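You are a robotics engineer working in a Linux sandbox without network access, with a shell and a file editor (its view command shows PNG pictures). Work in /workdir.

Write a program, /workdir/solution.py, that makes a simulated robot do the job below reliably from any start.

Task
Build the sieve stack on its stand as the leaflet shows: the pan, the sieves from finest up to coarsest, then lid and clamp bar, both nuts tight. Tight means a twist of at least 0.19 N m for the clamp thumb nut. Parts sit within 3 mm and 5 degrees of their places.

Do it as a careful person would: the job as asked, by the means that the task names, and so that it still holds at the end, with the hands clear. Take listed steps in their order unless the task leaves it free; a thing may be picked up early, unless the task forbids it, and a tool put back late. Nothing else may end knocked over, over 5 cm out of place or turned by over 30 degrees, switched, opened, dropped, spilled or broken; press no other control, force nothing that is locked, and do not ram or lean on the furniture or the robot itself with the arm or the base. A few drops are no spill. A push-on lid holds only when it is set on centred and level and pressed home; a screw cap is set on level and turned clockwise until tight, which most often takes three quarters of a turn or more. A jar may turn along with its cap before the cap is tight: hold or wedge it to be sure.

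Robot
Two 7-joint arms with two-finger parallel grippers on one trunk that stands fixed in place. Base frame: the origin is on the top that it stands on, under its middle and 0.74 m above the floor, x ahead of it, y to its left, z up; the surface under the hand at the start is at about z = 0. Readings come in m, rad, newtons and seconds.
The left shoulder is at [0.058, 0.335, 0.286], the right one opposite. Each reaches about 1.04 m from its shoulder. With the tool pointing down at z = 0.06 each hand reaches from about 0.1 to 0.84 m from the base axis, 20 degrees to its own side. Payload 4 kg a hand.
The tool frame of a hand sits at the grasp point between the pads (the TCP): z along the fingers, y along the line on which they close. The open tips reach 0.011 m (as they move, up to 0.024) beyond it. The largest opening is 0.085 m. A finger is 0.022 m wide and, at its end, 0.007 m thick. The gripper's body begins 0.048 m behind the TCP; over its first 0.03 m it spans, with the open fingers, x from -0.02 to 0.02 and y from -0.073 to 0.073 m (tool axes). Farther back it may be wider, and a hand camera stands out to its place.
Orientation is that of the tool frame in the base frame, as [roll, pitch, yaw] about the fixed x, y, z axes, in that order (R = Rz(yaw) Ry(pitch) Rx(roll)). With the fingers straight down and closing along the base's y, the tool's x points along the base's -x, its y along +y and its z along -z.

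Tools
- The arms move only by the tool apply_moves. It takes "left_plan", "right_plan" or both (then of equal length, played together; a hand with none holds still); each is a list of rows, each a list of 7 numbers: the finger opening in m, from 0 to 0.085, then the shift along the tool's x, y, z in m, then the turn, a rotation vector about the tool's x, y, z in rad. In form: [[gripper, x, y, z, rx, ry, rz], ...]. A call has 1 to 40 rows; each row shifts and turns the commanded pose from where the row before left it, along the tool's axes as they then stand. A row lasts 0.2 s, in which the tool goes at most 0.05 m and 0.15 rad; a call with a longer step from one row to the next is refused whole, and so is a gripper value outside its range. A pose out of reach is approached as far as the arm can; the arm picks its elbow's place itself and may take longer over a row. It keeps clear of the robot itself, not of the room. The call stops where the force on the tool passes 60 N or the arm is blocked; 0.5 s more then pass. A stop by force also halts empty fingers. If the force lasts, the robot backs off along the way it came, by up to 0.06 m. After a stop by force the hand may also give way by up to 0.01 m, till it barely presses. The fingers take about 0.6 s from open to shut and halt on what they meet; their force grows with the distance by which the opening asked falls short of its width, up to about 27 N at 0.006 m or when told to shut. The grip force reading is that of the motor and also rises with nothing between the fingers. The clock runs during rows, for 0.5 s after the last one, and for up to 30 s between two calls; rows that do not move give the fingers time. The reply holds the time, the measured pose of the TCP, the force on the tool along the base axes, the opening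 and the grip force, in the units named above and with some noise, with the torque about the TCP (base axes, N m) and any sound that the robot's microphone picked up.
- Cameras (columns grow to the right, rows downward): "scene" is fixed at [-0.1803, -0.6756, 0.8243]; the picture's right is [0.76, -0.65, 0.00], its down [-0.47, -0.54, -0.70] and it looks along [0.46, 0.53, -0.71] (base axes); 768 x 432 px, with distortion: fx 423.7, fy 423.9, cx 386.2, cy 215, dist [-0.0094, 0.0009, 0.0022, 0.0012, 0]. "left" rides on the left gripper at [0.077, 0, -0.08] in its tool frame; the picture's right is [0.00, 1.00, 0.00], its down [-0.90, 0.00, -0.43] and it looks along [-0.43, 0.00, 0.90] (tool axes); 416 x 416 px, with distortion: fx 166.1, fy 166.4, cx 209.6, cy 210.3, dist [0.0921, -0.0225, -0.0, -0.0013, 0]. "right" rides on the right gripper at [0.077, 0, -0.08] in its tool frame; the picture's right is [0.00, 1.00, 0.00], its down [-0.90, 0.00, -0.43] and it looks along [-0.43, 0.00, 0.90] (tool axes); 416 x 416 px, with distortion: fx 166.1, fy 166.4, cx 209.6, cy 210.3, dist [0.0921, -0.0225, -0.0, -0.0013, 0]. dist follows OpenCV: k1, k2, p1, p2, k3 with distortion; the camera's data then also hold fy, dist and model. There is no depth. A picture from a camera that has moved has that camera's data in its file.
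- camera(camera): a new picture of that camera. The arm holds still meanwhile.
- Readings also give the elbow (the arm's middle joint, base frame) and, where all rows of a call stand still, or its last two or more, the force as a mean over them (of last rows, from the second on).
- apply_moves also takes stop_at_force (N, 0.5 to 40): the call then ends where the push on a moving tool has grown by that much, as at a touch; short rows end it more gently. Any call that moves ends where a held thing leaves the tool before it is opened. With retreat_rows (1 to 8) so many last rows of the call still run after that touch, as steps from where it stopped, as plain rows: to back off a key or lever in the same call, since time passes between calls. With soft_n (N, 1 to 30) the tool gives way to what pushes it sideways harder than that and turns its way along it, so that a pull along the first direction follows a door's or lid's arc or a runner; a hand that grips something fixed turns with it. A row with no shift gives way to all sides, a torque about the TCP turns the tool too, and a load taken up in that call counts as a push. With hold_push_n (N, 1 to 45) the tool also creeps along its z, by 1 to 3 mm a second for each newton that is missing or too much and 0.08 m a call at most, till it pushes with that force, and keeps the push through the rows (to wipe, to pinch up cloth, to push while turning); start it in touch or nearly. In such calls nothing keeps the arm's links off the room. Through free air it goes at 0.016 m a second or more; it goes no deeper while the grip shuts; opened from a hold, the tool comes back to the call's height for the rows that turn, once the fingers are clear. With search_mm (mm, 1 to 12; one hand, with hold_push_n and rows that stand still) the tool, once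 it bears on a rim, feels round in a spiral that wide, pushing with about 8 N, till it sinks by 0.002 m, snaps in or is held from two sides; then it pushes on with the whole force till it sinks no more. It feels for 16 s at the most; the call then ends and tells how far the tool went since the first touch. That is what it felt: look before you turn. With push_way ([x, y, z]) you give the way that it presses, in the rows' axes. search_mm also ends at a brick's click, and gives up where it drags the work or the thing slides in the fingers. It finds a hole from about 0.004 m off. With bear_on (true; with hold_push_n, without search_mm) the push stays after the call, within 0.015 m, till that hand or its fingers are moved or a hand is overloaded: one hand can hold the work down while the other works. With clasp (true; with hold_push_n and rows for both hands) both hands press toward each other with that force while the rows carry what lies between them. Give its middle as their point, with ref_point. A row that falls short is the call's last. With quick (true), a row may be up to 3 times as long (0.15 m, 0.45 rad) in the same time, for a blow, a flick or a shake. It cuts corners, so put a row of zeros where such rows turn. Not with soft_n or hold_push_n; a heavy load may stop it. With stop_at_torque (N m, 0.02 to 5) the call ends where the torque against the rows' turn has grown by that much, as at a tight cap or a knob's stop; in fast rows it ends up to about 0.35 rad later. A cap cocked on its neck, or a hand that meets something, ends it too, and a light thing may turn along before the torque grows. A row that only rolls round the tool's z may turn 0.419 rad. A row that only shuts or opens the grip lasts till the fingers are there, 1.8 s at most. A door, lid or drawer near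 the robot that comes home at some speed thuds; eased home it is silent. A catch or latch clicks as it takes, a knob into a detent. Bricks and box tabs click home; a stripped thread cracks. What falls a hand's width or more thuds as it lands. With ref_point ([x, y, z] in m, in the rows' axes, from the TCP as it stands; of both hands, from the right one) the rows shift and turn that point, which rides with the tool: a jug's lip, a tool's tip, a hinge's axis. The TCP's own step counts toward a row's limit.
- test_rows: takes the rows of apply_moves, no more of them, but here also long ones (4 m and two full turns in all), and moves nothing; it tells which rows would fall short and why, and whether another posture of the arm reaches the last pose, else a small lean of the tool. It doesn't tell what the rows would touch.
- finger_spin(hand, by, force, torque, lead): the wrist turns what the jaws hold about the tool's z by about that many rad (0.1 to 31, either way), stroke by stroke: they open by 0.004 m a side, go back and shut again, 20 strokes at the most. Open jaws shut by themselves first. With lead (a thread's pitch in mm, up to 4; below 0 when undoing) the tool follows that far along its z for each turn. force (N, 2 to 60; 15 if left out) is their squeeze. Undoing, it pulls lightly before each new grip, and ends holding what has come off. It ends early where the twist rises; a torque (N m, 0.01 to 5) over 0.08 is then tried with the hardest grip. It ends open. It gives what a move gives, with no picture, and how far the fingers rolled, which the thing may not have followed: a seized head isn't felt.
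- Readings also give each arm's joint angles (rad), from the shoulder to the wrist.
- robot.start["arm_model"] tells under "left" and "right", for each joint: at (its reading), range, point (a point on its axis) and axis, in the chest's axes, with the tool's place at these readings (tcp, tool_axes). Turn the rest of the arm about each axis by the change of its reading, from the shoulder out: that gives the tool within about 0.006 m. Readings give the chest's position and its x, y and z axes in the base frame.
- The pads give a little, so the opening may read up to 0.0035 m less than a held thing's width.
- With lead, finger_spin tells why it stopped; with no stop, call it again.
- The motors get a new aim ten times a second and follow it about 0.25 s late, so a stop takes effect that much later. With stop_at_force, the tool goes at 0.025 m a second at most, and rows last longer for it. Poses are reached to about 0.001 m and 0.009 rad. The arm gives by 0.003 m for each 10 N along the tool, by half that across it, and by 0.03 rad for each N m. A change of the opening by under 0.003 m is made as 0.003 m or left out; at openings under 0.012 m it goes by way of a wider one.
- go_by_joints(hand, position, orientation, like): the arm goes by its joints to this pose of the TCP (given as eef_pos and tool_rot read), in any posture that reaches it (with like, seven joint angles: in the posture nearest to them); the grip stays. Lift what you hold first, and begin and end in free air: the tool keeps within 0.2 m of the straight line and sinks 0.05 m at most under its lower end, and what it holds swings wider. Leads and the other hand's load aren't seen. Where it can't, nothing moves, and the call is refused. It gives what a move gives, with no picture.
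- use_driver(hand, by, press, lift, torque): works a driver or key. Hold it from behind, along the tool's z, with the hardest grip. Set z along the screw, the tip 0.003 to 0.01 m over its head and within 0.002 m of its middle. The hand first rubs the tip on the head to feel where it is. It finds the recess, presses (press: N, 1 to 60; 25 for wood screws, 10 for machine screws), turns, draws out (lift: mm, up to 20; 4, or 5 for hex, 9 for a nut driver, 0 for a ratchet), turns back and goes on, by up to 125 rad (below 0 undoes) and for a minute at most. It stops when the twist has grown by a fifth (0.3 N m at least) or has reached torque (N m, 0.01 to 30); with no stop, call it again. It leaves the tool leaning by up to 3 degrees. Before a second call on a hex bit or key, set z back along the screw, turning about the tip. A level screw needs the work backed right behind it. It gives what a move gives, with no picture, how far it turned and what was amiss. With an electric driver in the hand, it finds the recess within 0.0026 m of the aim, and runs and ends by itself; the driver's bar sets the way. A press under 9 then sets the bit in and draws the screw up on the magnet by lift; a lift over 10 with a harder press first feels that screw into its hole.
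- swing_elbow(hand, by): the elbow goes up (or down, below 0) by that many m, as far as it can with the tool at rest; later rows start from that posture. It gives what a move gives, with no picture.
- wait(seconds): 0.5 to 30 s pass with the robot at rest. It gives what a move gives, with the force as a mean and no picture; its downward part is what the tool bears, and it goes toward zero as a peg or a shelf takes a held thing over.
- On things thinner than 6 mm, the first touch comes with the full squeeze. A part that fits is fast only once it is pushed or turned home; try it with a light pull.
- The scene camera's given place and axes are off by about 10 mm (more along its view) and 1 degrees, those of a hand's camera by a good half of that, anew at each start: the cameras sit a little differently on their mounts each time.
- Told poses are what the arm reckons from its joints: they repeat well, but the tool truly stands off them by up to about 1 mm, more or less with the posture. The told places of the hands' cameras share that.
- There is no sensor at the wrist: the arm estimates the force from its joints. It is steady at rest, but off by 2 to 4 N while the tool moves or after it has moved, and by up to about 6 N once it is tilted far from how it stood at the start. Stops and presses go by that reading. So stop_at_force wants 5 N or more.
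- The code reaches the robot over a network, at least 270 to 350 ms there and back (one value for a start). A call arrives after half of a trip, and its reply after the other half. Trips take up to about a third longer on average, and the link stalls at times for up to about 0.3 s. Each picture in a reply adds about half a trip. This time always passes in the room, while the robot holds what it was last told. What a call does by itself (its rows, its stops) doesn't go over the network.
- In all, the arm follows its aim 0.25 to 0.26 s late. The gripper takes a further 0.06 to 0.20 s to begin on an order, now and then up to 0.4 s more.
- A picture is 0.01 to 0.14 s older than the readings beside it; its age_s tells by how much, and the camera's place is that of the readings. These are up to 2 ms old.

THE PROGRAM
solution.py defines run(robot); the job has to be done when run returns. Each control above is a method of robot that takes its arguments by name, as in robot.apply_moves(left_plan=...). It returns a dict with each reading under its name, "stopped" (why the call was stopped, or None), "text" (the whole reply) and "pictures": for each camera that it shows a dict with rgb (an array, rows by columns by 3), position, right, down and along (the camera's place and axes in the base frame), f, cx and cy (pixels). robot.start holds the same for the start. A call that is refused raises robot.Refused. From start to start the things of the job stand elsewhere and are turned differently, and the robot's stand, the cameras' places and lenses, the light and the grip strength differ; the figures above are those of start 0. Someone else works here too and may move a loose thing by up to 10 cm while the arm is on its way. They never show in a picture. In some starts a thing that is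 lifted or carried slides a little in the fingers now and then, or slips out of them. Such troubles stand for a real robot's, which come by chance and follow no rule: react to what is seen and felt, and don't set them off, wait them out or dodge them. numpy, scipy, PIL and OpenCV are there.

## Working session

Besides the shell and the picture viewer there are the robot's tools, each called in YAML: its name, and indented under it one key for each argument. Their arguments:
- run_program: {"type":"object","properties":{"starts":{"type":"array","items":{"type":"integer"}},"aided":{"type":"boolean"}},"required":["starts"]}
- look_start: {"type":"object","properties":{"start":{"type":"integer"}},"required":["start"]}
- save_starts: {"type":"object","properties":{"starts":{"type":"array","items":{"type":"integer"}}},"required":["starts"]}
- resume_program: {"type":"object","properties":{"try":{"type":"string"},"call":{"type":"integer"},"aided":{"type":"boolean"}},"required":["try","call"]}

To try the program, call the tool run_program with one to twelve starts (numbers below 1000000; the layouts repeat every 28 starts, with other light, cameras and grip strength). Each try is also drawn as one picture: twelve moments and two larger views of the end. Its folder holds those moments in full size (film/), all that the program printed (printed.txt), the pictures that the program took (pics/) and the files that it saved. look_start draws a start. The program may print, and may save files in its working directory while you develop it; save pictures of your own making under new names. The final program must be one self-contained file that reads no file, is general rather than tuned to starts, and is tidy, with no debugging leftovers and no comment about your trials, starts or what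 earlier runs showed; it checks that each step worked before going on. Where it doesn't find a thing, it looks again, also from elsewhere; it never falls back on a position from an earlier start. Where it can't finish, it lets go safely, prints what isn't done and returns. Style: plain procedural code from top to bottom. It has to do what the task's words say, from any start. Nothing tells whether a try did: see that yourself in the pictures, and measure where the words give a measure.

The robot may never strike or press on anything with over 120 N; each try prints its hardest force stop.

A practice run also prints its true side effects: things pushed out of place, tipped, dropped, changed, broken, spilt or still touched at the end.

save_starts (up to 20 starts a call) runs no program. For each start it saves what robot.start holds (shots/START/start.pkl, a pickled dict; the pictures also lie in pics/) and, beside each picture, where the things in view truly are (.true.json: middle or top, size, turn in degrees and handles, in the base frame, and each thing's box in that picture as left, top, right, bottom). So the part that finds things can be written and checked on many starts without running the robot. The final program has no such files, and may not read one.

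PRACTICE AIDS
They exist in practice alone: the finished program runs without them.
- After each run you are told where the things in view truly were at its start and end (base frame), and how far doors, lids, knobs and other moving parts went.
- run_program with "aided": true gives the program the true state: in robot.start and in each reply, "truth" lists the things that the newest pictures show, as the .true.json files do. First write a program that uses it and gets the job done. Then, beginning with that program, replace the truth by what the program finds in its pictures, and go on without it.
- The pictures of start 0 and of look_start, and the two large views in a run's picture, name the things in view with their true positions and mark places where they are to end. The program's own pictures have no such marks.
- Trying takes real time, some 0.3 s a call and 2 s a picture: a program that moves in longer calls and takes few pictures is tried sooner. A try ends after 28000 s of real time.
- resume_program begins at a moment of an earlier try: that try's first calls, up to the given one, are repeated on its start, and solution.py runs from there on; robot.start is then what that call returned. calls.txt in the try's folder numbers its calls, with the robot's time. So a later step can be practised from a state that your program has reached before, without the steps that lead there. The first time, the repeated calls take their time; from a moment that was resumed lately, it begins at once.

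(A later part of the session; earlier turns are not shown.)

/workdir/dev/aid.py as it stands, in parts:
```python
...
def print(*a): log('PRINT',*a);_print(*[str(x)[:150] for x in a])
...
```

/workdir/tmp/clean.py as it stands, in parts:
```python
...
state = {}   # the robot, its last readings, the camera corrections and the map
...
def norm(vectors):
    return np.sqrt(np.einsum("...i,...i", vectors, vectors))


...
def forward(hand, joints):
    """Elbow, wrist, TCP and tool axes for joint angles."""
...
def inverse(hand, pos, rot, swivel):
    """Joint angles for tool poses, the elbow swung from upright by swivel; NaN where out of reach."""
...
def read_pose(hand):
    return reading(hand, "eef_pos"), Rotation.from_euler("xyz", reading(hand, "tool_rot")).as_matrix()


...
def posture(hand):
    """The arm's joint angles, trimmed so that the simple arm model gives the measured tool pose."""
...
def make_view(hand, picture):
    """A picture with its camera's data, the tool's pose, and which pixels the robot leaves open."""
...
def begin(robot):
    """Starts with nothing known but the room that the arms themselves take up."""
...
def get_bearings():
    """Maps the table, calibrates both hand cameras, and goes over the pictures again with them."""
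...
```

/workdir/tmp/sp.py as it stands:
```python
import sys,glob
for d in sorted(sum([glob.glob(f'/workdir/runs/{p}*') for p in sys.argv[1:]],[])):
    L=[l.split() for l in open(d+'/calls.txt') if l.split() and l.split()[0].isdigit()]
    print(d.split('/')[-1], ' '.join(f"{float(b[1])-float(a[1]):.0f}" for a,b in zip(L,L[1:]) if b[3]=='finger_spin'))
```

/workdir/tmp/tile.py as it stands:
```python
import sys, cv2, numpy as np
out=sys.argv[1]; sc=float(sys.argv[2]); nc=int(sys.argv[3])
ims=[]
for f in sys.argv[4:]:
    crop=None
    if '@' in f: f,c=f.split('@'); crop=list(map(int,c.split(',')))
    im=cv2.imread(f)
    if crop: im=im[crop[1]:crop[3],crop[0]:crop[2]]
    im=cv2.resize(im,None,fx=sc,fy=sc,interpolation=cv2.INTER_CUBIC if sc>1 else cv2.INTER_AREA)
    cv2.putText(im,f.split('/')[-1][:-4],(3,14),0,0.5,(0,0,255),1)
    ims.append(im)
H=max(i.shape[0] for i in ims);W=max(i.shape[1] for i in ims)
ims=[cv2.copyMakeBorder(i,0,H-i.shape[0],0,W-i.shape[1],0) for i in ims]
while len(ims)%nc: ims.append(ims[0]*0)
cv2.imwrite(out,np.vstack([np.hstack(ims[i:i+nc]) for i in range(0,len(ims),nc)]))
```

run_program:
  starts: [1008,1009,1011,1013,1015,1019,1024,1026]
  aided: false

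```text
start 1008: the program ran to its end; ended at 1915 s after 833 calls; force stops 0; side effects: none; picture: runs/036_start1008/film.png
truly, at the start (base frame, m): sieve stand middle [0.323, -0.017, 0.117], turned 0.0 degrees; receiver pan middle [0.292, -0.499, 0.014], turned -138.0 degrees; small test sieve middle [0.054, 0.152, 0.014], turned 75.0 degrees; small test sieve middle [0.324, -0.329, 0.014], turned -92.0 degrees; small test sieve middle [0.211, 0.35, 0.014], turned -18.0 degrees; small test sieve middle [0.034, -0.13, 0.014], turned 6.0 degrees; small test sieve middle [0.509, 0.246, 0.014], turned -173.0 degrees; small test sieve middle [0.183, -0.333, 0.014], turned 84.0 degrees; small test sieve middle [0.316, 0.17, 0.014], turned -144.0 degrees; small test sieve middle [0.354, -0.188, 0.014], turned -107.0 degrees; sieve lid middle [0.218, 0.505, 0.016], turned -3.0 degrees; clamp bar middle [0.177, 0.001, 0.006], turned -87.0 degrees; clamp thumb nut middle [0.083, 0.021, 0.008], turned 2.0 degrees; leaflet middle [0.564, -0.297, 0.133], turned -93.0 degrees
truly, at the end (base frame, m): sieve stand middle [0.323, -0.017, 0.117], turned 0.0 degrees; receiver pan middle [0.322, -0.017, 0.027], turned 177.0 degrees; small test sieve middle [0.323, -0.017, 0.047], turned 18.0 degrees; small test sieve middle [0.324, -0.017, 0.067], turned -165.0 degrees; small test sieve middle [0.323, -0.017, 0.087], turned -71.0 degrees; small test sieve middle [0.323, -0.017, 0.107], turned 107.0 degrees; small test sieve middle [0.323, -0.017, 0.127], turned -161.0 degrees; small test sieve middle [0.323, -0.016, 0.147], turned 128.0 degrees; small test sieve middle [0.323, -0.017, 0.167], turned -77.0 degrees; small test sieve middle [0.323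, -0.017, 0.187], turned -70.0 degrees; sieve lid middle [0.323, -0.016, 0.209], turned -63.0 degrees; clamp bar middle [0.323, -0.017, 0.208], turned -180.0 degrees; clamp thumb nut middle [0.235, -0.017, 0.222], turned 168.0 degrees
the purple isn't where it was seen; trying again
The stack is built and both nuts are tight.

start 1009: the program ran to its end; ended at 1617 s after 728 calls; force stops 0; side effects: none; picture: runs/036_start1009/film.png
truly, at the start (base frame, m): sieve stand middle [0.336, 0.114, 0.117], turned 89.0 degrees; receiver pan middle [0.861, 0.034, 0.014], turned 156.0 degrees; small test sieve middle [0.216, -0.106, 0.014], turned 60.0 degrees; small test sieve middle [0.714, 0.079, 0.014], turned -1.0 degrees; small test sieve middle [-0.003, -0.149, 0.014], turned -9.0 degrees; small test sieve middle [0.525, -0.153, 0.014], turned 2.0 degrees; small test sieve middle [0.013, 0.166, 0.014], turned -20.0 degrees; small test sieve middle [0.676, -0.191, 0.014], turned 3.0 degrees; small test sieve middle [0.188, 0.096, 0.014], turned 0.0 degrees; small test sieve middle [0.522, 0.07, 0.014], turned -13.0 degrees; sieve lid middle [-0.157, -0.075, 0.016], turned -76.0 degrees; clamp bar middle [0.337, -0.152, 0.006], turned 83.0 degrees; clamp thumb nut middle [0.434, -0.105, 0.008], turned -34.0 degrees; clamp thumb nut middle [0.184, -0.268, 0.008], turned -28.0 degrees; leaflet middle [0.675, 0.287, 0.133], turned -9.0 degrees
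truly, at the end (base frame, m): sieve stand middle [0.336, 0.114, 0.117], turned 89.0 degrees; receiver pan middle [0.336, 0.114, 0.027], turned -117.0 degrees; small test sieve middle [0.337, 0.115, 0.047], turned 17.0 degrees; small test sieve middle [0.336, 0.114, 0.067], turned -29.0 degrees; small test sieve middle [0.336, 0.114, 0.087], turned -15.0 degrees; small test sieve middle [0.336, 0.114, 0.107], turned -48.0 degrees; small test sieve middle [0.336, 0.115, 0.127], turned -2.0 degrees; small test sieve middle [0.336, 0.114, 0.147], turned 70.0 degrees; small test sieve middle [0.336, 0.114, 0.167], turned -10.0 degrees; small test sieve middle [0.335, 0.114, 0.187], turned 23.0 degrees; sieve lid middle [0.335, 0.114, 0.209], turned -107.0 degrees; clamp bar middle [0.336, 0.114, 0.208], turned 89.0 degrees; clamp thumb nut middle [0.334, 0.026, 0.222], turned -137.0 degrees; clamp thumb nut middle [0.337, 0.202, 0.222], turned 145.0 degrees
The stack is built and both nuts are tight.

start 1011: the program ran to its end; ended at 1880 s after 831 calls; force stops 0; side effects: none; picture: runs/036_start1011/film.png
truly, at the start (base frame, m): sieve stand middle [0.396, -0.018, 0.117], turned -93.0 degrees; receiver pan middle [0.423, -0.479, 0.014], turned 162.0 degrees; small test sieve middle [0.189, 0.154, 0.014], turned -121.0 degrees; small test sieve middle [0.381, -0.33, 0.014], turned -84.0 degrees; small test sieve middle [0.174, 0.497, 0.014], turned -66.0 degrees; small test sieve middle [0.153, -0.147, 0.014], turned 93.0 degrees; small test sieve middle [0.351, 0.31, 0.014], turned -93.0 degrees; small test sieve middle [0.185, -0.354, 0.014], turned -2.0 degrees; small test sieve middle [0.365, 0.173, 0.014], turned -89.0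 degrees; small test sieve middle [0.39, -0.198, 0.014], turned -90.0 degrees; sieve lid middle [0.355, 0.474, 0.016], turned 80.0 degrees; clamp bar middle [0.269, -0.044, 0.006], turned -98.0 degrees; clamp thumb nut middle [0.168, 0.311, 0.008], turned -66.0 degrees; clamp thumb nut middle [0.113, -0.032, 0.008], turned -135.0 degrees; leaflet middle [0.659, -0.277, 0.133], turned -85.0 degrees
truly, at the end (base frame, m): sieve stand middle [0.396, -0.018, 0.117], turned -93.0 degrees; receiver pan middle [0.396, -0.019, 0.027], turned -95.0 degrees; small test sieve middle [0.397, -0.018, 0.047], turned -120.0 degrees; small test sieve middle [0.397, -0.018, 0.067], turned -68.0 degrees; small test sieve middle [0.396, -0.018, 0.087], turned -61.0 degrees; small test sieve middle [0.397, -0.018, 0.107], turned 131.0 degrees; small test sieve middle [0.396, -0.018, 0.127], turned -97.0 degrees; small test sieve middle [0.397, -0.018, 0.147], turned -9.0 degrees; small test sieve middle [0.397, -0.018, 0.167], turned -126.0 degrees; small test sieve middle [0.397, -0.017, 0.187], turned -83.0 degrees; sieve lid middle [0.396, -0.017, 0.209], turned 4.0 degrees; clamp bar middle [0.396, -0.018, 0.208], turned -92.0 degrees; clamp thumb nut middle [0.391, -0.106, 0.222], turned -152.0 degrees; clamp thumb nut middle [0.4, 0.07, 0.222], turned 48.0 degrees
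The stack is built and both nuts are tight.

start 1013: the program ran to its end; ended at 1550 s after 742 calls; force stops 0; side effects: none; picture: runs/036_start1013/film.png
truly, at the start (base frame, m): sieve stand middle [0.393, -0.015, 0.117], turned -87.0 degrees; receiver pan middle [0.446, -0.521, 0.014], turned 30.0 degrees; small test sieve middle [0.096, 0.171, 0.014], turned 80.0 degrees; small test sieve middle [0.364, -0.361, 0.014], turned -84.0 degrees; small test sieve middle [0.251, 0.295, 0.014], turned -177.0 degrees; small test sieve middle [0.258, -0.214, 0.014], turned 165.0 degrees; small test sieve middle [0.54, 0.292, 0.014], turned -31.0 degrees; small test sieve middle [0.201, -0.385, 0.014], turned -74.0 degrees; small test sieve middle [0.386, 0.212, 0.014], turned -92.0 degrees; small test sieve middle [0.445, -0.212, 0.014], turned -177.0 degrees; sieve lid middle [0.265, 0.452, 0.016], turned -92.0 degrees; clamp bar middle [0.26, -0.004, 0.006], turned 101.0 degrees; clamp thumb nut middle [0.125, -0.043, 0.008], turned 36.0 degrees; leaflet middle [0.67, -0.198, 0.133], turned -91.0 degrees
truly, at the end (base frame, m): sieve stand middle [0.393, -0.015, 0.117], turned -87.0 degrees; receiver pan middle [0.393, -0.015, 0.027], turned 132.0 degrees; small test sieve middle [0.394, -0.015, 0.047], turned 71.0 degrees; small test sieve middle [0.394, -0.014, 0.067], turned -78.0 degrees; small test sieve middle [0.394, -0.015, 0.087], turned -170.0 degrees; small test sieve middle [0.394, -0.015, 0.107], turned 150.0 degrees; small test sieve middle [0.394, -0.015, 0.127], turned -107.0 degrees; small test sieve middle [0.394, -0.016, 0.147], turned -104.0 degrees; small test sieve middle [0.394, -0.015, 0.167], turned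 -142.0 degrees; small test sieve middle [0.394, -0.015, 0.187], turned -151.0 degrees; sieve lid middle [0.393, -0.016, 0.209], turned -115.0 degrees; clamp bar middle [0.393, -0.015, 0.208], turned 93.0 degrees; clamp thumb nut middle [0.398, -0.103, 0.222], turned -150.0 degrees; clamp thumb nut middle [0.389, 0.073, 0.222], turned -26.0 degrees
the orange slipped out of the fingers; trying again
The stack is built and both nuts are tight.

start 1015: the program ran to its end; ended at 1570 s after 709 calls; force stops 0; side effects: none; picture: runs/036_start1015/film.png
truly, at the start (base frame, m): sieve stand middle [0.361, 0.076, 0.117], turned 4.0 degrees; receiver pan middle [0.83, -0.121, 0.014], turned -116.0 degrees; small test sieve middle [0.206, -0.099, 0.014], turned -8.0 degrees; small test sieve middle [0.705, 0.048, 0.014], turned 7.0 degrees; small test sieve middle [0.045, -0.138, 0.014], turned -12.0 degrees; small test sieve middle [0.528, -0.22, 0.014], turned -161.0 degrees; small test sieve middle [0.025, 0.171, 0.014], turned -122.0 degrees; small test sieve middle [0.68, -0.09, 0.014], turned -9.0 degrees; small test sieve middle [0.175, 0.06, 0.014], turned 5.0 degrees; small test sieve middle [0.553, 0.067, 0.014], turned 7.0 degrees; sieve lid middle [-0.136, -0.072, 0.016], turned 17.0 degrees; clamp bar middle [0.455, -0.055, 0.006], turned 3.0 degrees; clamp thumb nut middle [0.304, -0.292, 0.008], turned 53.0 degrees; clamp thumb nut middle [0.363, -0.275, 0.008], turned -73.0 degrees; leaflet middle [0.648, 0.289, 0.133], turned -6.0 degrees
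truly, at the end (base frame, m): sieve stand middle [0.361, 0.076, 0.117], turned 4.0 degrees; receiver pan middle [0.361, 0.077, 0.027], turned -86.0 degrees; small test sieve middle [0.361, 0.076, 0.047], turned -120.0 degrees; small test sieve middle [0.362, 0.076, 0.067], turned -97.0 degrees; small test sieve middle [0.361, 0.076, 0.087], turned 94.0 degrees; small test sieve middle [0.36, 0.076, 0.107], turned -64.0 degrees; small test sieve middle [0.361, 0.076, 0.127], turned 171.0 degrees; small test sieve middle [0.361, 0.076, 0.147], turned -14.0 degrees; small test sieve middle [0.361, 0.076, 0.167], turned 32.0 degrees; small test sieve middle [0.361, 0.076, 0.187], turned 3.0 degrees; sieve lid middle [0.361, 0.076, 0.209], turned 155.0 degrees; clamp bar middle [0.361, 0.076, 0.208], turned 4.0 degrees; clamp thumb nut middle [0.273, 0.071, 0.222], turned -27.0 degrees; clamp thumb nut middle [0.448, 0.082, 0.222], turned 154.0 degrees
The stack is built and both nuts are tight.

start 1019: the program ran to its end; ended at 1734 s after 825 calls; force stops 0; side effects: none; picture: runs/036_start1019/film.png
truly, at the start (base frame, m): sieve stand middle [0.461, 0.07, 0.117], turned 4.0 degrees; receiver pan middle [0.96, -0.066, 0.014], turned -148.0 degrees; small test sieve middle [0.386, -0.218, 0.014], turned 173.0 degrees; small test sieve middle [0.782, 0.018, 0.014], turned -12.0 degrees; small test sieve middle [0.066, -0.152, 0.014], turned -56.0 degrees; small test sieve middle [0.553, -0.23, 0.014], turned -179.0 degrees; small test sieve middle [0.127, 0.023, 0.014], turned 4.0 degrees; small test sieve middle [0.736, -0.181, 0.014], turned 114.0 degrees; small test sieve middle [0.262, 0.038, 0.014], turned 3.0 degrees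; small test sieve middle [0.648, 0.04, 0.014], turned 0.0 degrees; sieve lid middle [-0.018, 0.163, 0.016], turned -109.0 degrees; clamp bar middle [0.469, -0.048, 0.006], turned -3.0 degrees; clamp thumb nut middle [0.231, -0.232, 0.008], turned -32.0 degrees; clamp thumb nut middle [0.274, -0.161, 0.008], turned -110.0 degrees
truly, at the end (base frame, m): sieve stand middle [0.461, 0.07, 0.117], turned 4.0 degrees; receiver pan middle [0.462, 0.07, 0.027], turned 158.0 degrees; small test sieve middle [0.462, 0.07, 0.047], turned 149.0 degrees; small test sieve middle [0.462, 0.07, 0.067], turned -23.0 degrees; small test sieve middle [0.462, 0.069, 0.087], turned 32.0 degrees; small test sieve middle [0.462, 0.07, 0.107], turned -54.0 degrees; small test sieve middle [0.462, 0.07, 0.127], turned 139.0 degrees; small test sieve middle [0.461, 0.07, 0.147], turned 132.0 degrees; small test sieve middle [0.462, 0.07, 0.167], turned 15.0 degrees; small test sieve middle [0.462, 0.07, 0.187], turned 27.0 degrees; sieve lid middle [0.462, 0.07, 0.209], turned -105.0 degrees; clamp bar middle [0.462, 0.069, 0.208], turned -176.0 degrees; clamp thumb nut middle [0.549, 0.076, 0.222], turned -161.0 degrees; clamp thumb nut middle [0.374, 0.064, 0.222], turned 147.0 degrees
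the lid isn't where it was seen; trying again
The stack is built and both nuts are tight.

start 1024: the program ran to its end; ended at 114 s after 41 calls; force stops 0; side effects: none; picture: runs/036_start1024/film.png
truly, at the start (base frame, m): sieve stand middle [0.389, 0.061, 0.117], turned 4.0 degrees; receiver pan middle [0.824, -0.111, 0.014], turned -12.0 degrees; small test sieve middle [0.169, -0.134, 0.014], turned 7.0 degrees; small test sieve middle [0.783, 0.117, 0.014], turned 81.0 degrees; small test sieve middle [0.026, -0.212, 0.014], turned -93.0 degrees; small test sieve middle [0.458, -0.207, 0.014], turned -39.0 degrees; small test sieve middle [0.009, 0.144, 0.014], turned -8.0 degrees; small test sieve middle [0.615, -0.133, 0.014], turned 12.0 degrees; small test sieve middle [0.148, 0.156, 0.014], turned 0.0 degrees; small test sieve middle [0.618, 0.057, 0.014], turned 43.0 degrees; sieve lid middle [-0.162, -0.053, 0.016], turned 130.0 degrees; clamp bar middle [0.351, -0.067, 0.006], turned 0.0 degrees; clamp thumb nut middle [0.137, 0.025, 0.008], turned 88.0 degrees; clamp thumb nut middle [0.265, -0.151, 0.008], turned -132.0 degrees; leaflet middle [0.653, 0.305, 0.133], turned 0.0 degrees
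truly, at the end (base frame, m): sieve stand middle [0.389, 0.061, 0.117], turned 4.0 degrees; receiver pan middle [0.824, -0.111, 0.014], turned -12.0 degrees; small test sieve middle [0.169, -0.134, 0.014], turned 7.0 degrees; small test sieve middle [0.783, 0.117, 0.014], turned 81.0 degrees; small test sieve middle [0.026, -0.212, 0.014], turned -93.0 degrees; small test sieve middle [0.458, -0.207, 0.014], turned -39.0 degrees; small test sieve middle [0.009, 0.144, 0.014], turned -8.0 degrees; small test sieve middle [0.615, -0.133, 0.014], turned 12.0 degrees; small test sieve middle [0.148, 0.156, 0.014], turned 0.0 degrees; small test sieve middle [0.618, 0.057, 0.014], turned 43.0 degrees; sieve lid middle [-0.162, -0.053, 0.016], turned 130.0 degrees; clamp bar middle [0.351, -0.067, 0.006], turned 0.0 degrees; clamp thumb nut middle [0.137, 0.025, 0.008], turned 88.0 degrees; clamp thumb nut middle [0.265, -0.151, 0.008], turned -132.0 degrees
Stopped: no free way for the right arm. Not done: pan, purple, yellow, blue, orange, black, green, white, red, lid, bar, first nut, second nut, tightening the nuts.

start 1026: the program ran to its end; ended at 1635 s after 779 calls; force stops 0; side effects: none; picture: runs/036_start1026/film.png
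truly, at the start (base frame, m): sieve stand middle [0.359, 0.054, 0.117], turned 7.0 degrees; receiver pan middle [0.81, 0.088, 0.014], turned -1.0 degrees; small test sieve middle [0.262, -0.269, 0.014], turned -92.0 degrees; small test sieve middle [0.679, 0.021, 0.014], turned 1.0 degrees; small test sieve middle [-0.049, -0.147, 0.014], turned -85.0 degrees; small test sieve middle [0.573, -0.136, 0.014], turned 5.0 degrees; small test sieve middle [0.138, 0.206, 0.014], turned 13.0 degrees; small test sieve middle [0.666, -0.278, 0.014], turned 94.0 degrees; small test sieve middle [0.159, 0.054, 0.014], turned 1.0 degrees; small test sieve middle [0.547, 0.033, 0.014], turned -6.0 degrees; sieve lid middle [-0.142, 0.071, 0.016], turned -86.0 degrees; clamp bar middle [0.344, -0.072, 0.006], turned -4.0 degrees; clamp thumb nut middle [0.447, -0.146, 0.008], turned 45.0 degrees; clamp thumb nut middle [0.308, -0.158, 0.008], turned -152.0 degrees; leaflet middle [0.672, 0.295, 0.133], turned 3.0 degrees
truly, at the end (base frame, m): sieve stand middle [0.359, 0.054, 0.117], turned 7.0 degrees; receiver pan middle [0.36, 0.054, 0.027], turned 118.0 degrees; small test sieve middle [0.359, 0.053, 0.047], turned -10.0 degrees; small test sieve middle [0.359, 0.053, 0.067], turned 42.0 degrees; small test sieve middle [0.359, 0.054, 0.087], turned 25.0 degrees; small test sieve middle [0.36, 0.053, 0.107], turned 75.0 degrees; small test sieve middle [0.359, 0.054, 0.127], turned -66.0 degrees; small test sieve middle [0.36, 0.054, 0.147], turned 110.0 degrees; small test sieve middle [0.36, 0.054, 0.167], turned -120.0 degrees; small test sieve middle [0.359, 0.054, 0.187], turned -5.0 degrees; sieve lid middle [0.359, 0.054, 0.209], turned 116.0 degrees; clamp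 bar middle [0.359, 0.054, 0.208], turned -172.0 degrees; clamp thumb nut middle [0.446, 0.065, 0.222], turned -107.0 degrees; clamp thumb nut middle [0.272, 0.043, 0.222], turned 151.0 degrees
The stack is built and both nuts are tight.
```

```bash
cd /workdir; cat runs/036_start1024/calls.txt | tr '\n' ';' | cut -c1-1500; echo; ls runs/036_start1024/pics | tr '\n' ' '; cat runs/036_start1024/pics/$(ls runs/036_start1024/pics | grep json | tail -1) | head -c 900; echo; cat tmp/load.py; cat dev/aid.py; P=runs/036_start1008/pics; python tmp/tile.py tmp/o.png 0.8 3 $(ls $P/*.png | tail -6)
```

```text
1 3.4 s apply_moves;2 4.5 s apply_moves;3 7.0 s go_by_joints;4 9.2 s go_by_joints;5 9.6 s camera;6 16.1 s go_by_joints;7 21.4 s go_by_joints;8 21.8 s camera;9 25.3 s go_by_joints;10 27.8 s go_by_joints;11 28.1 s camera;12 33.9 s go_by_joints;13 34.3 s camera;14 37.9 s go_by_joints;15 38.2 s camera;16 41.4 s go_by_joints;17 43.5 s go_by_joints;18 45.7 s go_by_joints;19 46.0 s camera;20 49.4 s go_by_joints;21 53.0 s go_by_joints;22 56.5 s go_by_joints;23 56.9 s camera;24 62.4 s go_by_joints;25 62.8 s camera;26 67.7 s go_by_joints;27 71.3 s go_by_joints;28 71.7 s camera;29 76.4 s go_by_joints;30 78.8 s go_by_joints;31 80.4 s go_by_joints;32 80.8 s camera;33 83.3 s go_by_joints;34 85.8 s go_by_joints;35 87.5 s go_by_joints;36 87.9 s camera;37 103.7 s go_by_joints;38 106.2 s go_by_joints;39 109.0 s go_by_joints;40 111.5 s go_by_joints;41 113.8 s go_by_joints;

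000_left.json 000_left.png 000_right.json 000_right.png 000_scene.json 000_scene.png 006_left.json 006_left.png 011_right.json 011_right.png 015_left.json 015_left.png 018_left.json 018_left.png 020_right.json 020_right.png 025_left.json 025_left.png 031_left.json 031_left.png 034_right.json 034_right.png 038_right.json 038_right.png 043_left.json 043_left.png 048_left.json 048_left.png {"position": [0.2859, -0.1261, 0.4693], "right": [-0.9943, 0.1064, -0.0001], "down": [0.1058, 0.9885, -0.1074], "along": [-0.0113, -0.1068, -0.9942], "f": 166.1, "cx": 209.6, "cy": 210.3, "fy": 166.4, "dist": [0.0921, -0.0225, -0.0, -0.0013, 0], "model": "radial", "age_s": 0.112}
import sys,pickle,cv2,numpy as np,importlib.util
sys.path.insert(0,'/workdir/tmp')
import clean as S
np.set_printoptions(precision=4,suppress=True,linewidth=170)
def stream(run):
    f=open(f'/workdir/runs/{run}/views.pkl','rb')
    while True:
        try: yield pickle.load(f)
        except EOFError: return
def setup(run):
    st=pickle.load(open(f'/workdir/runs/{run}/start.pkl','rb'))
    class R: start=st; Refused=Exception
    S.begin(R)
    for h in S.HANDS:
        if h in st['pictures']: S.table_pixels(S.make_view(h,st['pictures'][h]))
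    try:
        s,th=pickle.load(open(f'/workdir/runs/{run}/map.pkl','rb'))
        S.state.update({k:(v.astype(np.float32) if k.startswith('to_') else v) for k,v in s.items() if k not in('edges','edged')});S.things.update(th)
    except FileNotFoundError: pass
    return st
def restore(rec):
    n,hand,rd,p,truth,corr,held,th,placed=rec[:9]
    S.state['reading']=rd;S.state['correction'][hand]=corr;S.state['held']=held;S.things.clear();S.things.update(th);S.state['placed']=placed
    p=dict(p);p['rgb']=cv2.imdecode(p['rgb'],1)
    return S.make_view(hand,p)
def overlay(view,items,path,scale=3,crop=None):
    im=cv2.resize(view['rgb'][...,::-1].clip(0,255).astype(np.uint8),None,fx=scale,fy=scale,interpolation=cv2.INTER_CUBIC)
    for (kind,pos,axes),col in zip(items,[(0,0,255),(0,255,0),(255,0,0),(0,255,255)]*5):
        for x,y in (S.project(view,pos+S.EDGES[kind][0][:,:3]@axes.T)+.5)*scale-.5: cv2.circle(im,(int(round(x)),int(round(y))),1,col,-1)
    if crop: im=im[crop[1]*scale:crop[3]*scale,crop[0]*scale:crop[2]*scale]
    if path: cv2.imwrite(path,im)
    return im


# ---- development wrapper
import pickle,time,sys,traceback,zlib
np.set_printoptions(precision=4,suppress=True,linewidth=170)
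LOGF=open('log.txt','w',buffering=1)
def log(*a):
    __builtins__['print'](f"{state['reading']['t']:7.1f} #{NC[0]}",*a,file=LOGF) if isinstance(__builtins__,dict) else __builtins__.print(f"{state['reading']['t']:7.1f} #{NC[0]}",*a,file=LOGF)
_print=print
def print(*a): log('PRINT',*a);_print(*[str(x)[:150] for x in a])
KNOWN=('hardest press','stops so far','t:','left_','right_','chest','left joints','right joints')
NC=[0];NP=[0];TR=[None]
_command=command
def command(control,**a):
    s=_command(control,**a);r=state['reading'];NC[0]+=1
    tx=[l for l in r['text'].split('\n') if not l.startswith(KNOWN) and l!=s]
    if control=='finger_spin': log('   spin',a,{k:v for k,v in r.items() if not k.startswith(('left','right','chest','text','truth','pictures'))},reading(a['hand'],'eef_pos'),reading(a['hand'],'moment'))
    if s and 'as much as was asked' in s and not tx: log('   touch')
    elif s or tx: log('   ',control,'STOP',s,tx)
    return s
VF=open('views.pkl','wb')
def take_picture(hand):
    r=state['robot'].camera(camera=hand);NC[0]+=1;NP[0]+=1;TR[0]=r.get('truth')
    p=dict(r['pictures'][hand]);p['rgb']=cv2.imencode('.png',p['rgb'])[1]
    pickle.dump((NC[0],hand,{k:v for k,v in state['reading'].items() if k not in('pictures','arm_model','truth','text')},p,r.get('truth'),state['correction'][hand],state['held'],things,state['placed']),VF);VF.flush()
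    return make_view(hand,r['pictures'][hand])
def true_near(kind,c):
    key={'ring':('sieve','pan'),'rod':('stand',)}.get(kind,(kind,))
    T=[t for t in TR[0] or [] if t['name'].split()[-1] in key]
    return min(T,key=lambda t:norm(np.array(t['centre'])-c)) if T else None
_fit=fit
def fit(view,kind,pos,axes,play):
    o=_fit(view,kind,pos,axes,play);who=sys._getframe(1).f_code.co_name
    if who not in('sightings','<genexpr>','<listcomp>','mount_from','search_stand','follow_grip','fallen_fits','how_it_lies'):
        c=o[0]+o[1][:,2]*{'ring':.0135,'lid':.016,'nut':.008,'bar':.006}.get(kind,.117);t=true_near(kind,c);e=''
        if t:
            tc=np.array(t['centre'])
            if kind=='rod':
                u=turn(2,np.radians(t['yaw']))[:,0]*ROD_SPAN;tc=min(tc+u,tc-u,key=lambda p:norm(p-c))
            e=f"err {((c-tc)*1000).round(1)} tilt {t['tilt']}"
        R=view['tool'][1] if who=='fit_in_hand' else np.eye(3)
        log(f"   fit {who} {kind} d {((o[0]-pos)@R*1000).round(1)} r {(Rotation.from_matrix(o[1]@axes.T).as_rotvec()@R).round(3)} m {o[2]:.2f} seen {o[3]:.2f} {e}")
    return o
def _wrap(name,show):
    f=globals()[name]
    def g(*a,**k):
        t0=time.process_time()
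        try: o=f(*a,**k)
        except RuntimeError as e: log(name,'RAISED',e);raise
        log(name,show(o,*a,**k),f"cpu {time.process_time()-t0:.1f}");return o
    globals()[name]=g
def _things(*a):
    T=state['robot'].start.get('truth') or [];TR[0]=T;out=[]
    for n,th in things.items():
        t=true_near(th['kind'],th['pos']);out.append(f"{n} {th['pos'][:2].round(3)}"+(f" e{1000*norm(np.array(t['centre'][:2])-th['pos'][:2]):.0f}" if t else ''))
    return '; '.join(out)
def _map(*a):
    im=np.dstack([state['bare']*120+(state['to_table']<0)*60,np.minimum(state['looks'],3)*60,(state['to_tall']<0)*255]).astype(np.uint8)
    cv2.imwrite('map.png',im[::-1]);pickle.dump(({k:(v.astype(np.float16) if k.startswith('to_') else v) for k,v in state.items() if k not in('robot','reading','looks','edged')},things),open('map.pkl','wb'));return _things()
_wrap('survey',lambda o:f"{len(o)} views");_wrap('get_bearings',_map)
_wrap('mount_from',lambda o,v,m:f"{o:.2f} {state['correction'][v[0]['hand']]}")
_wrap('pick_up',lambda o,n,w:f"{n} {w['hand']} hold {w['hold']} lean {w['lean']} w {state['held']['width']} off {state['held']['offset']} q {w['joints'].round(2)}")
_wrap('lower',lambda o,w,p,*a,**k:f"{o} at {held_place()} - aim {((held_place()-p)*1000).round(1)} F {reading(w['hand'],'ft_force')}")
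_wrap('line_up',lambda o,w,p:f"{((held_place()-p)*1000).round(2)} {Rotation.from_matrix(tool_pose(w['hand'])[1]@level_pose(w,p)[1].T).as_rotvec().round(4)} F {reading(w['hand'],'ft_force')}")
_cg=follow_grip
def follow_grip(v):
    h=state['held'];a,b=h['offset'],h['axes'];pos,R=v['tool'];m0=match_at(v,h['kind'],pos+R@a,R@b)[0];o=_cg(v)
    c=pos+R@(h['offset']+h['axes'][:,2]*{'ring':.013,'lid':.016,'nut':.008,'bar':.006}[h['kind']]);t=true_near(h['kind'],c)
    e=f"err {((c-t['centre'])*1000).round(1)} tilt {t['tilt']}" if t else ''
    if h['offset'] is not a: log('SLID',h['name'],((h['offset']-a)*1000).round(1),Rotation.from_matrix(h['axes']@b.T).as_rotvec().round(3),f"m {m0:.2f} {match_at(v,h['kind'],pos+R@h['offset'],R@h['axes'])[0]:.2f}",e)
    else: log(f'   grip m {m0:.2f}',e)
    return o
_wrap('install',lambda o,n:f"DONE {n}");_wrap('hand_over',lambda o,n,*a:f"{n} {things[n]['pos']}");_wrap('find_again',lambda o,n,a:f"{n} {things[n]['pos']}")
_wrap('measure_stand',lambda o,w:f"{w['hand']} {things['stand']['pos']} {things['stand']['yaw']:.4f}");_wrap('lies_on_stack',lambda o,n:f'{n} {o}');_wrap('search_stand',lambda *a:'');_wrap('grow_route',lambda o,*a:len(o));_wrap('put_back',lambda o:'');_wrap('centre_lid',lambda o,w:f"{((things['lid']['pos']-seat_of('lid'))*1000).round(2)}")
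_wrap('screw_down',lambda o,n,tighten:f"{n} {o} {things[n]['pos']}")
_run=run
def run(robot):
    pickle.dump({k:v for k,v in robot.start.items()},open('start.pkl','wb'))
    try: _run(robot)
    except Exception: log(traceback.format_exc());raise
def _tb(name):
    f=globals()[name]
    def g(*a,**k):
        try: return f(*a,**k)
        except RuntimeError: raise
        except Exception: log(traceback.format_exc());raise
    globals()[name]=g
for _n in('get_bearings','stack_up','clamp','free_hands'): _tb(_n)
_wrap('how_it_lies',lambda o,n:f"{n} {o} true {[(t['centre'],t['tilt']) for t in TR[0] or [] if 'nut' in t['name']]}");_wrap('plan_roll',lambda o,*a:[(w['hand'],round(w['yaw'],2),w['lean'],w.get('spot'),w['roomy']) for w in o]);_wrap('set_upright',lambda *a:'')
def _fr(o,n,poses):
    if not o: return f"{n} False"
    th=things[n];c=th['pos']+th.get('tilt',LEVEL)[:,2]*OUTLINE[th['kind']][3]/2;t=true_near(th['kind'],c)
    return f"{n} {th['pos']} tilt {np.degrees(np.arccos(th.get('tilt',LEVEL)[2,2])):.0f} true {t and ((c-t['centre'])*1000).round()} {t and t['tilt']}"
_wrap('find_resting',_fr)
```

View /workdir/runs/036_start1024/film.png

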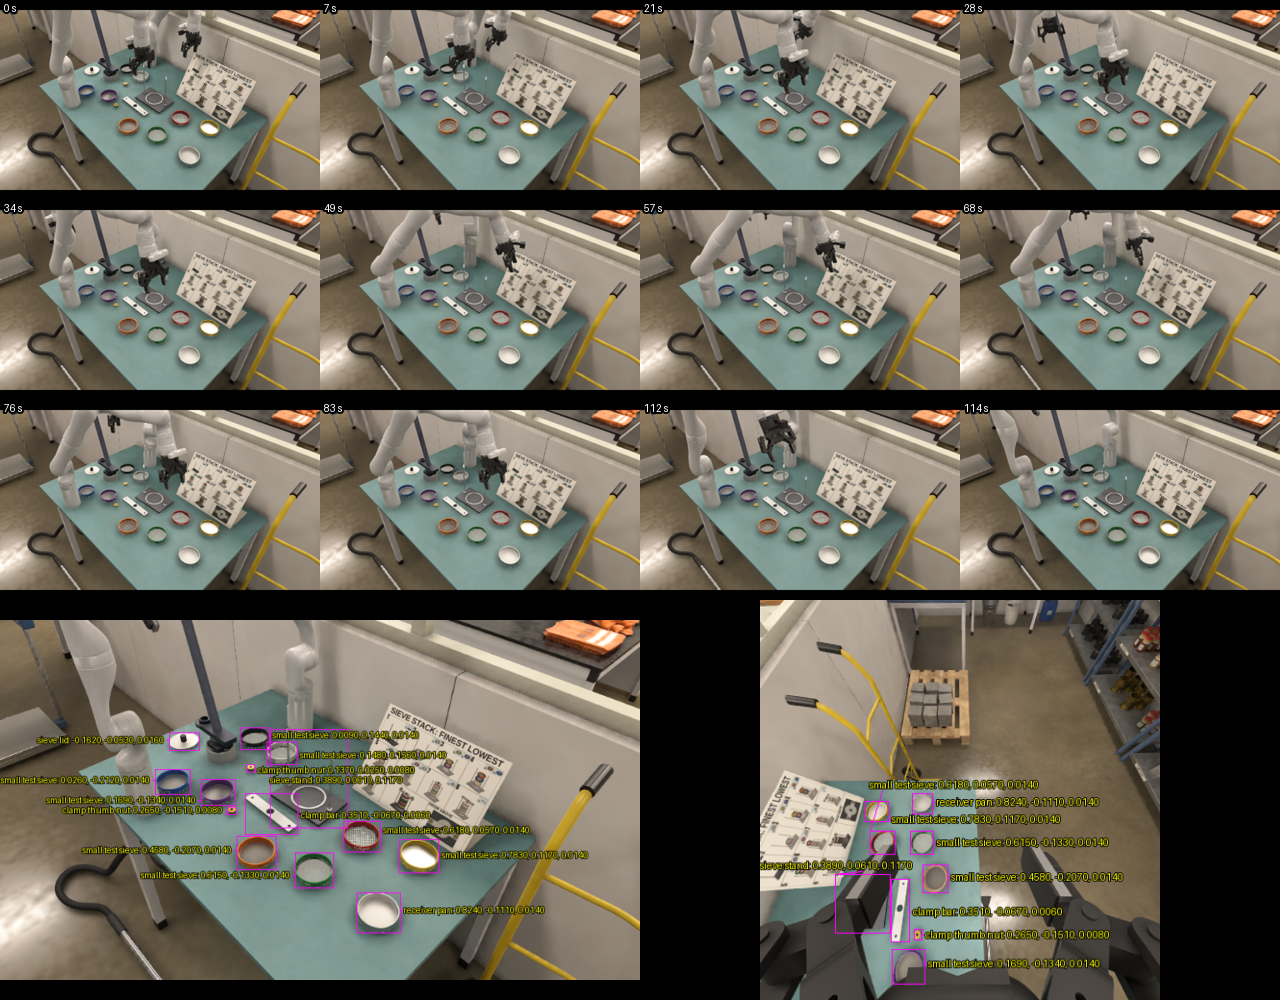

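View /workdir/tmp/o.png

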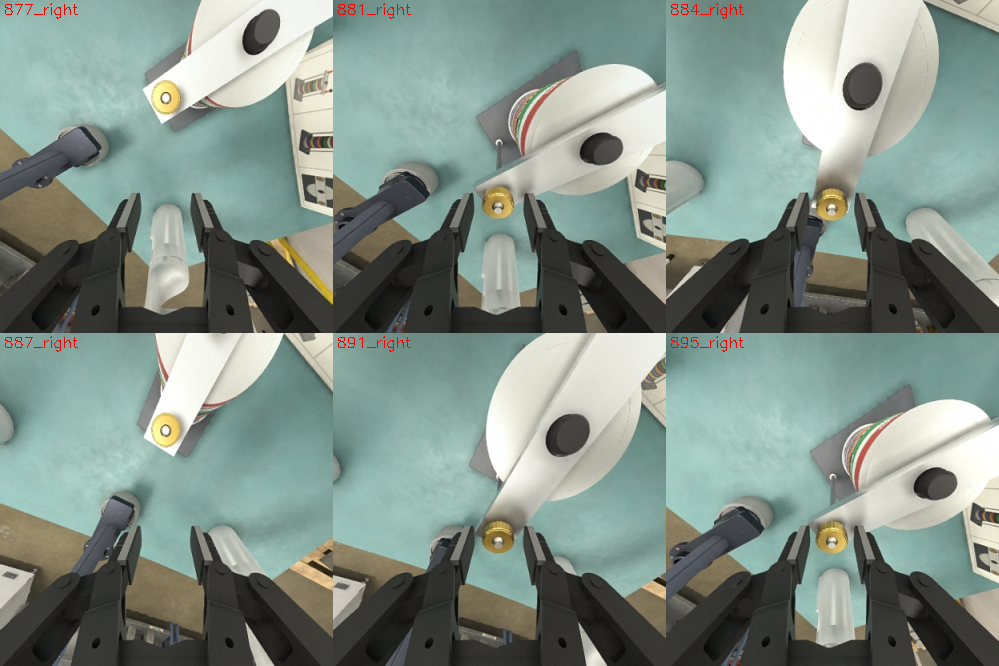

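```bash
cd /workdir; P=runs/036_start1008/pics; for f in $(ls $P/*.png | tail -30); do python -c "
import json
d=json.load(open('${f%.png}.json')); print('$f'.split('/')[-1], [round(x,3) for x in d['position']])"; done | tr '\n' ';' | cut -c1-1500; echo; python tmp/sp.py 036; cat tmp/e1.py | head -70
```

```text
789_right.png [0.408, -0.018, 0.374];793_right.png [0.487, 0.003, 0.332];797_right.png [0.36, -0.074, 0.327];801_right.png [0.408, -0.018, 0.374];805_right.png [0.486, 0.003, 0.328];808_right.png [0.36, -0.073, 0.325];813_right.png [0.407, -0.019, 0.374];817_right.png [0.487, 0.002, 0.326];820_right.png [0.359, -0.074, 0.323];824_right.png [0.408, -0.018, 0.374];828_right.png [0.485, 0.002, 0.324];832_right.png [0.484, -0.047, 0.323];835_right.png [0.407, -0.019, 0.375];839_right.png [0.485, 0.003, 0.323];843_right.png [0.477, -0.059, 0.322];846_right.png [0.407, -0.019, 0.374];850_right.png [0.486, 0.003, 0.322];853_right.png [0.413, -0.093, 0.323];856_right.png [0.232, -0.019, 0.374];860_right.png [0.303, 0.021, 0.322];863_right.png [0.264, 0.055, 0.322];866_right.png [0.408, -0.02, 0.374];871_right.png [0.466, 0.037, 0.323];874_right.png [0.479, 0.021, 0.322];877_right.png [0.234, -0.021, 0.374];881_right.png [0.273, 0.049, 0.323];884_right.png [0.31, -0.0, 0.323];887_right.png [0.231, -0.02, 0.374];891_right.png [0.302, 0.021, 0.321];895_right.png [0.274, 0.049, 0.323];

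036_start1008 49 58 49 8 51 51 51 52 26 26 27 13 24 28
036_start1009 49 58 49 8 50 48 49 46 33 12 22 15 28
036_start1011 49 50 50 8 58 53 58 56 26 25 13 35 24 13 47 13 32 16
036_start1013 50 49 49 8 49 49 48 29 32 13 30
036_start1015 49 48 49 8 49 49 49 29 22 13 12
036_start1019 49 49 49 8 49 49 49 30 19 13 14
036_start1024 
036_start1026 49 49 49 8 52 52 52 29 29 13 13
# route feasibility on recorded maps
from load import *
import time
from scipy.spatial.transform import Rotation as Ro
def put_arm(h,q):
    r=S.state['reading'];_,_,p,R=S.forward(h,np.array(q));r[h+'_joint angles']=np.array(q);r[h+'_eef_pos']=p;r[h+'_tool_rot']=Ro.from_matrix(R).as_euler('xyz');S.state['pictured']={}
stats=[];tag=['']
def travel(h,goal):
    t=time.process_time();r=S.find_route(h,goal);t=time.process_time()-t
    if r is None: print('   NOROUTE',tag[0],h,f'{t:.0f}s',S.gaps_around(h,np.array([S.posture(h),goal]),S.tool_shape(h)).round(3).tolist(),flush=True)
    elif t>6: print('   slow',tag[0],h,f'{t:.0f}s',len(r),flush=True)
    stats.append(t);put_arm(h,goal)
S.travel=travel
def set_fingers(h,o): S.state['opening'][h]=o;S.state['reading'][h+'_gripper_width']=o
S.set_fingers=set_fingers
S.take_picture=lambda h:None
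def rise(h,dz,sw=0):
    p,R=S.read_pose(h);q=S.inverse(h,(p+dz*S.UP)[None],R,np.array([sw]))[0]
    if np.isnan(q).any(): print('   nan rise',tag[0])
    else: put_arm(h,q)
HS=[]
def pick_up(name,way):
    HS.append(way['hand'][0]+(str(way['lean']) if way['lean'] else '')+('' if way['roomy'] else '!'))
    h=way['hand'];th=S.things[name];k=th['kind'];tag[0]='to '+name;S.come_over(way,k)
    p,R=S.grip_pose(k,th['pos'],way['yaw'],way['hold'],way['lean']);put_arm(h,S.inverse(h,p[None],R,np.array([way['swivel']]))[0])
    set_fingers(h,S.HELD_WIDTH[k]);S.state['held']=dict(way,name=name,kind=k,width=S.HELD_WIDTH[k],offset=(th['pos']-p)@R,axes=R.T@S.turn(2,S.yaw_of(R)));del S.things[name]
    heights=np.linspace(0.03,way['top'],9);j=S.inverse(h,p+heights[:,None]*S.UP,R,way['swivel'])
    room=S.clearance(h,j,S.tool_shape(h),S.ORDER+['rods','stand'],low=True);free=np.logical_and.accumulate(room>=min(room[0],.015)-.002)
    put_arm(h,j[free][-1]);tag[0]='with '+name
S.pick_up=pick_up
def set_down(way,upright=True):
    n=S.state['held']['name'];travel(way['hand'],way['joints']);S.things[n]=dict(kind=S.kind_of(n),pos=way['spot'].copy(),yaw=way['yaw']);S.state['held']=None;set_fingers(way['hand'],S.OPENING[S.kind_of(n)])
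S.set_down=set_down
import os
SEED=int(os.environ.get('SEED',0));rg=np.random.default_rng(SEED);S.rng=np.random.default_rng(SEED)
def shift(n):
    home=S.things[n]['pos'].copy();k=S.kind_of(n)
    for _ in range(20):
        q=home+S.turn(2,rg.uniform(0,7))@[rg.uniform(.02,.1),0,0]
        pts=q+[0,0,.005]+(np.linspace(-.086,.086,7)[:,None]*S.turn(2,S.things[n]['yaw'])[:,0] if k=='bar' else np.zeros((1,3)))
        r={'bar':.02,'nut':.013}.get(k,.053)
        if S.prism_distance(pts,S.prisms([n])).min()>r+.01 and min(S.map_value(S.state['to_tall'],pts).min(),S.map_value(S.state['to_bounds'],pts).min())>r+.01:
            S.things[n]['pos']=q;return
for run in sys.argv[1:]:
    setup(run);S.state['reading']=dict(S.state['reading']);S.state['placed']=[];S.state['held']=None;stats.clear()
    for h in S.HANDS: put_arm(h,S.PARKED);set_fingers(h,.024)
    for n in S.ORDER:
        if SEED and rg.random()<.6: shift(n)
        home=S.things[n]['pos'].round(3)
        try:
            for _ in range(2):
                picks,puts=S.pickings(n),S.placings(n);pairs=S.pair_up(picks,puts)
                if pairs: break
                S.hand_over(n,picks,puts)
            pick,put=pairs[0];tag[0]='look '+n
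            if n not in S.NUTS:
                S.look_down_on(put,S.seat_of(n),.295)
                for r in S.rod_places(): S.look_down_on(put,r+S.ROD_TOP*S.UP,.285)
            pick_up(n,pick)
            if n!='bar': S.look_down_on(put,S.seat_of(n),.295)
            travel(put['hand'],put['joints']);set_fingers(put['hand'],S.OPENING[S.kind_of(n)])
        except RuntimeError as e: print('   ERR',n,home,e)
        S.state['held']=None;S.things[n]=dict(kind=S.kind_of(n),pos=S.seat_of(n),yaw=S.things['stand']['yaw']);S.state['placed'].append(n)
    tag[0]='park'
    for h in S.HANDS: S.park(h)
    print(run,len(stats),f'sum {sum(stats):.0f} max {max(stats):.1f}',*HS,flush=True);HS.clear()
```

save_starts:
  starts: [1024]

```text
shots/1024: start.pkl, pics/000_scene.true.json, pics/000_right.true.json, pics/000_left.true.json
```

```bash
cd /workdir; P=runs/036_start1008/pics; python tmp/tile.py tmp/o.png 0.9 3 $P/866_right.png $P/871_right.png $P/874_right.png
cat > tmp/r1.py <<'EOF'
# replay of a survey from the saved pictures: the arm is put where each picture was taken
from load import *
import json,glob,traceback
from scipy.spatial.transform import Rotation as Ro
st=pickle.load(open('/workdir/shots/1024/start.pkl','rb'))
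files=[f for f in sorted(glob.glob('/workdir/runs/036_start1024/pics/*.json')) if not f.split('/')[-1].startswith('000')]
def pic(f):
    d=json.load(open(f));d['rgb']=cv2.imread(f[:-5]+'.png')[...,::-1].copy();return d
class R: start=st; Refused=KeyError
S.begin(R);S.state['reading']=dict(st)
def put_arm(h,q):
    r=S.state['reading'];_,_,p,M=S.forward(h,np.array(q));r[h+'_joint angles']=np.array(q);r[h+'_eef_pos']=p;r[h+'_tool_rot']=Ro.from_matrix(M).as_euler('xyz');S.state['pictured']={}
def rise(h,dz):
    p,M=S.read_pose(h);q0=S.posture(h);Q=S.inverse(h,np.repeat((p+dz*S.UP)[None],81,0),M,np.linspace(-.8,.8,81));put_arm(h,Q[np.nanargmin(S.norm(Q-q0))])
S.rise=rise
_bo=S.best_outlook
def best_outlook(w):
    if not files: return _bo(w)
    d=pic(files[0]);h=files[0].split('_')[-1][:-5];to_tool,ta=S.state['mount'][h];ax=np.array([d['right'],d['down'],d['along']])
    p,M=np.array(d['position'])+to_tool@ax,ax.T@ta;Q=S.inverse(h,np.repeat(p[None],61,0),M,np.linspace(-.3,.3,61));ok=np.flatnonzero(~np.isnan(Q).any(1))
    return 999,h,Q[ok[np.argmin(abs(ok-30))]]
S.best_outlook=best_outlook
def travel(h,goal):
    if not files:
        pickle.dump(({k:v for k,v in S.state.items() if k not in('robot','edged')},S.things),open('/workdir/tmp/s1024.pkl','wb'));print('saved; things',len(S.things));sys.exit()
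    put_arm(h,goal);print(h,goal.round(2),S.forward(h,goal)[2].round(2))
S.travel=travel
S.take_picture=lambda h:S.make_view(h,pic(files.pop(0)))
S.park=lambda h:(print('park',h,'(survey over)'),travel(h,S.PARKED))
S.get_bearings()
EOF
cd tmp; python r1.py 2>&1 | tail -20
```

```text
left [ 0.38  0.27  0.    1.47 -0.23  1.82  2.64] [0.31 0.16 0.36]
right [ 0.33  0.48 -0.    1.03  0.11  1.34 -0.36] [ 0.64 -0.17  0.38]
left [ 1.5   0.37  0.    1.2  -0.04  1.6   2.11] [ 0.08 -0.13  0.37]
left [ 1.78  0.65 -0.    0.85  0.01  1.65  1.01] [-0.06 -0.22  0.33]
right [ 0.74  0.7   0.    0.82  0.1   1.2  -0.25] [0.6  0.13 0.34]
left [ 1.49  0.12  0.    1.6  -0.07  1.31  0.59] [ 0.07 -0.07  0.35]
left [ 1.62 -0.16  0.    1.72 -0.2   1.68  2.07] [-0.01  0.12  0.4 ]
right [ 1.08  0.73 -0.    0.75 -0.24  1.52  1.07] [0.29 0.26 0.33]
right [ 0.57  0.59 -0.    1.02  0.27  1.22 -0.75] [ 0.64 -0.05  0.34]
left [ 1.69  0.5   0.    0.92 -0.12  1.63  0.88] [-0.04 -0.2   0.4 ]
left [ 0.83  0.14 -0.    1.67 -0.49  0.99  1.05] [ 0.29 -0.1   0.36]
saved; things 14
```

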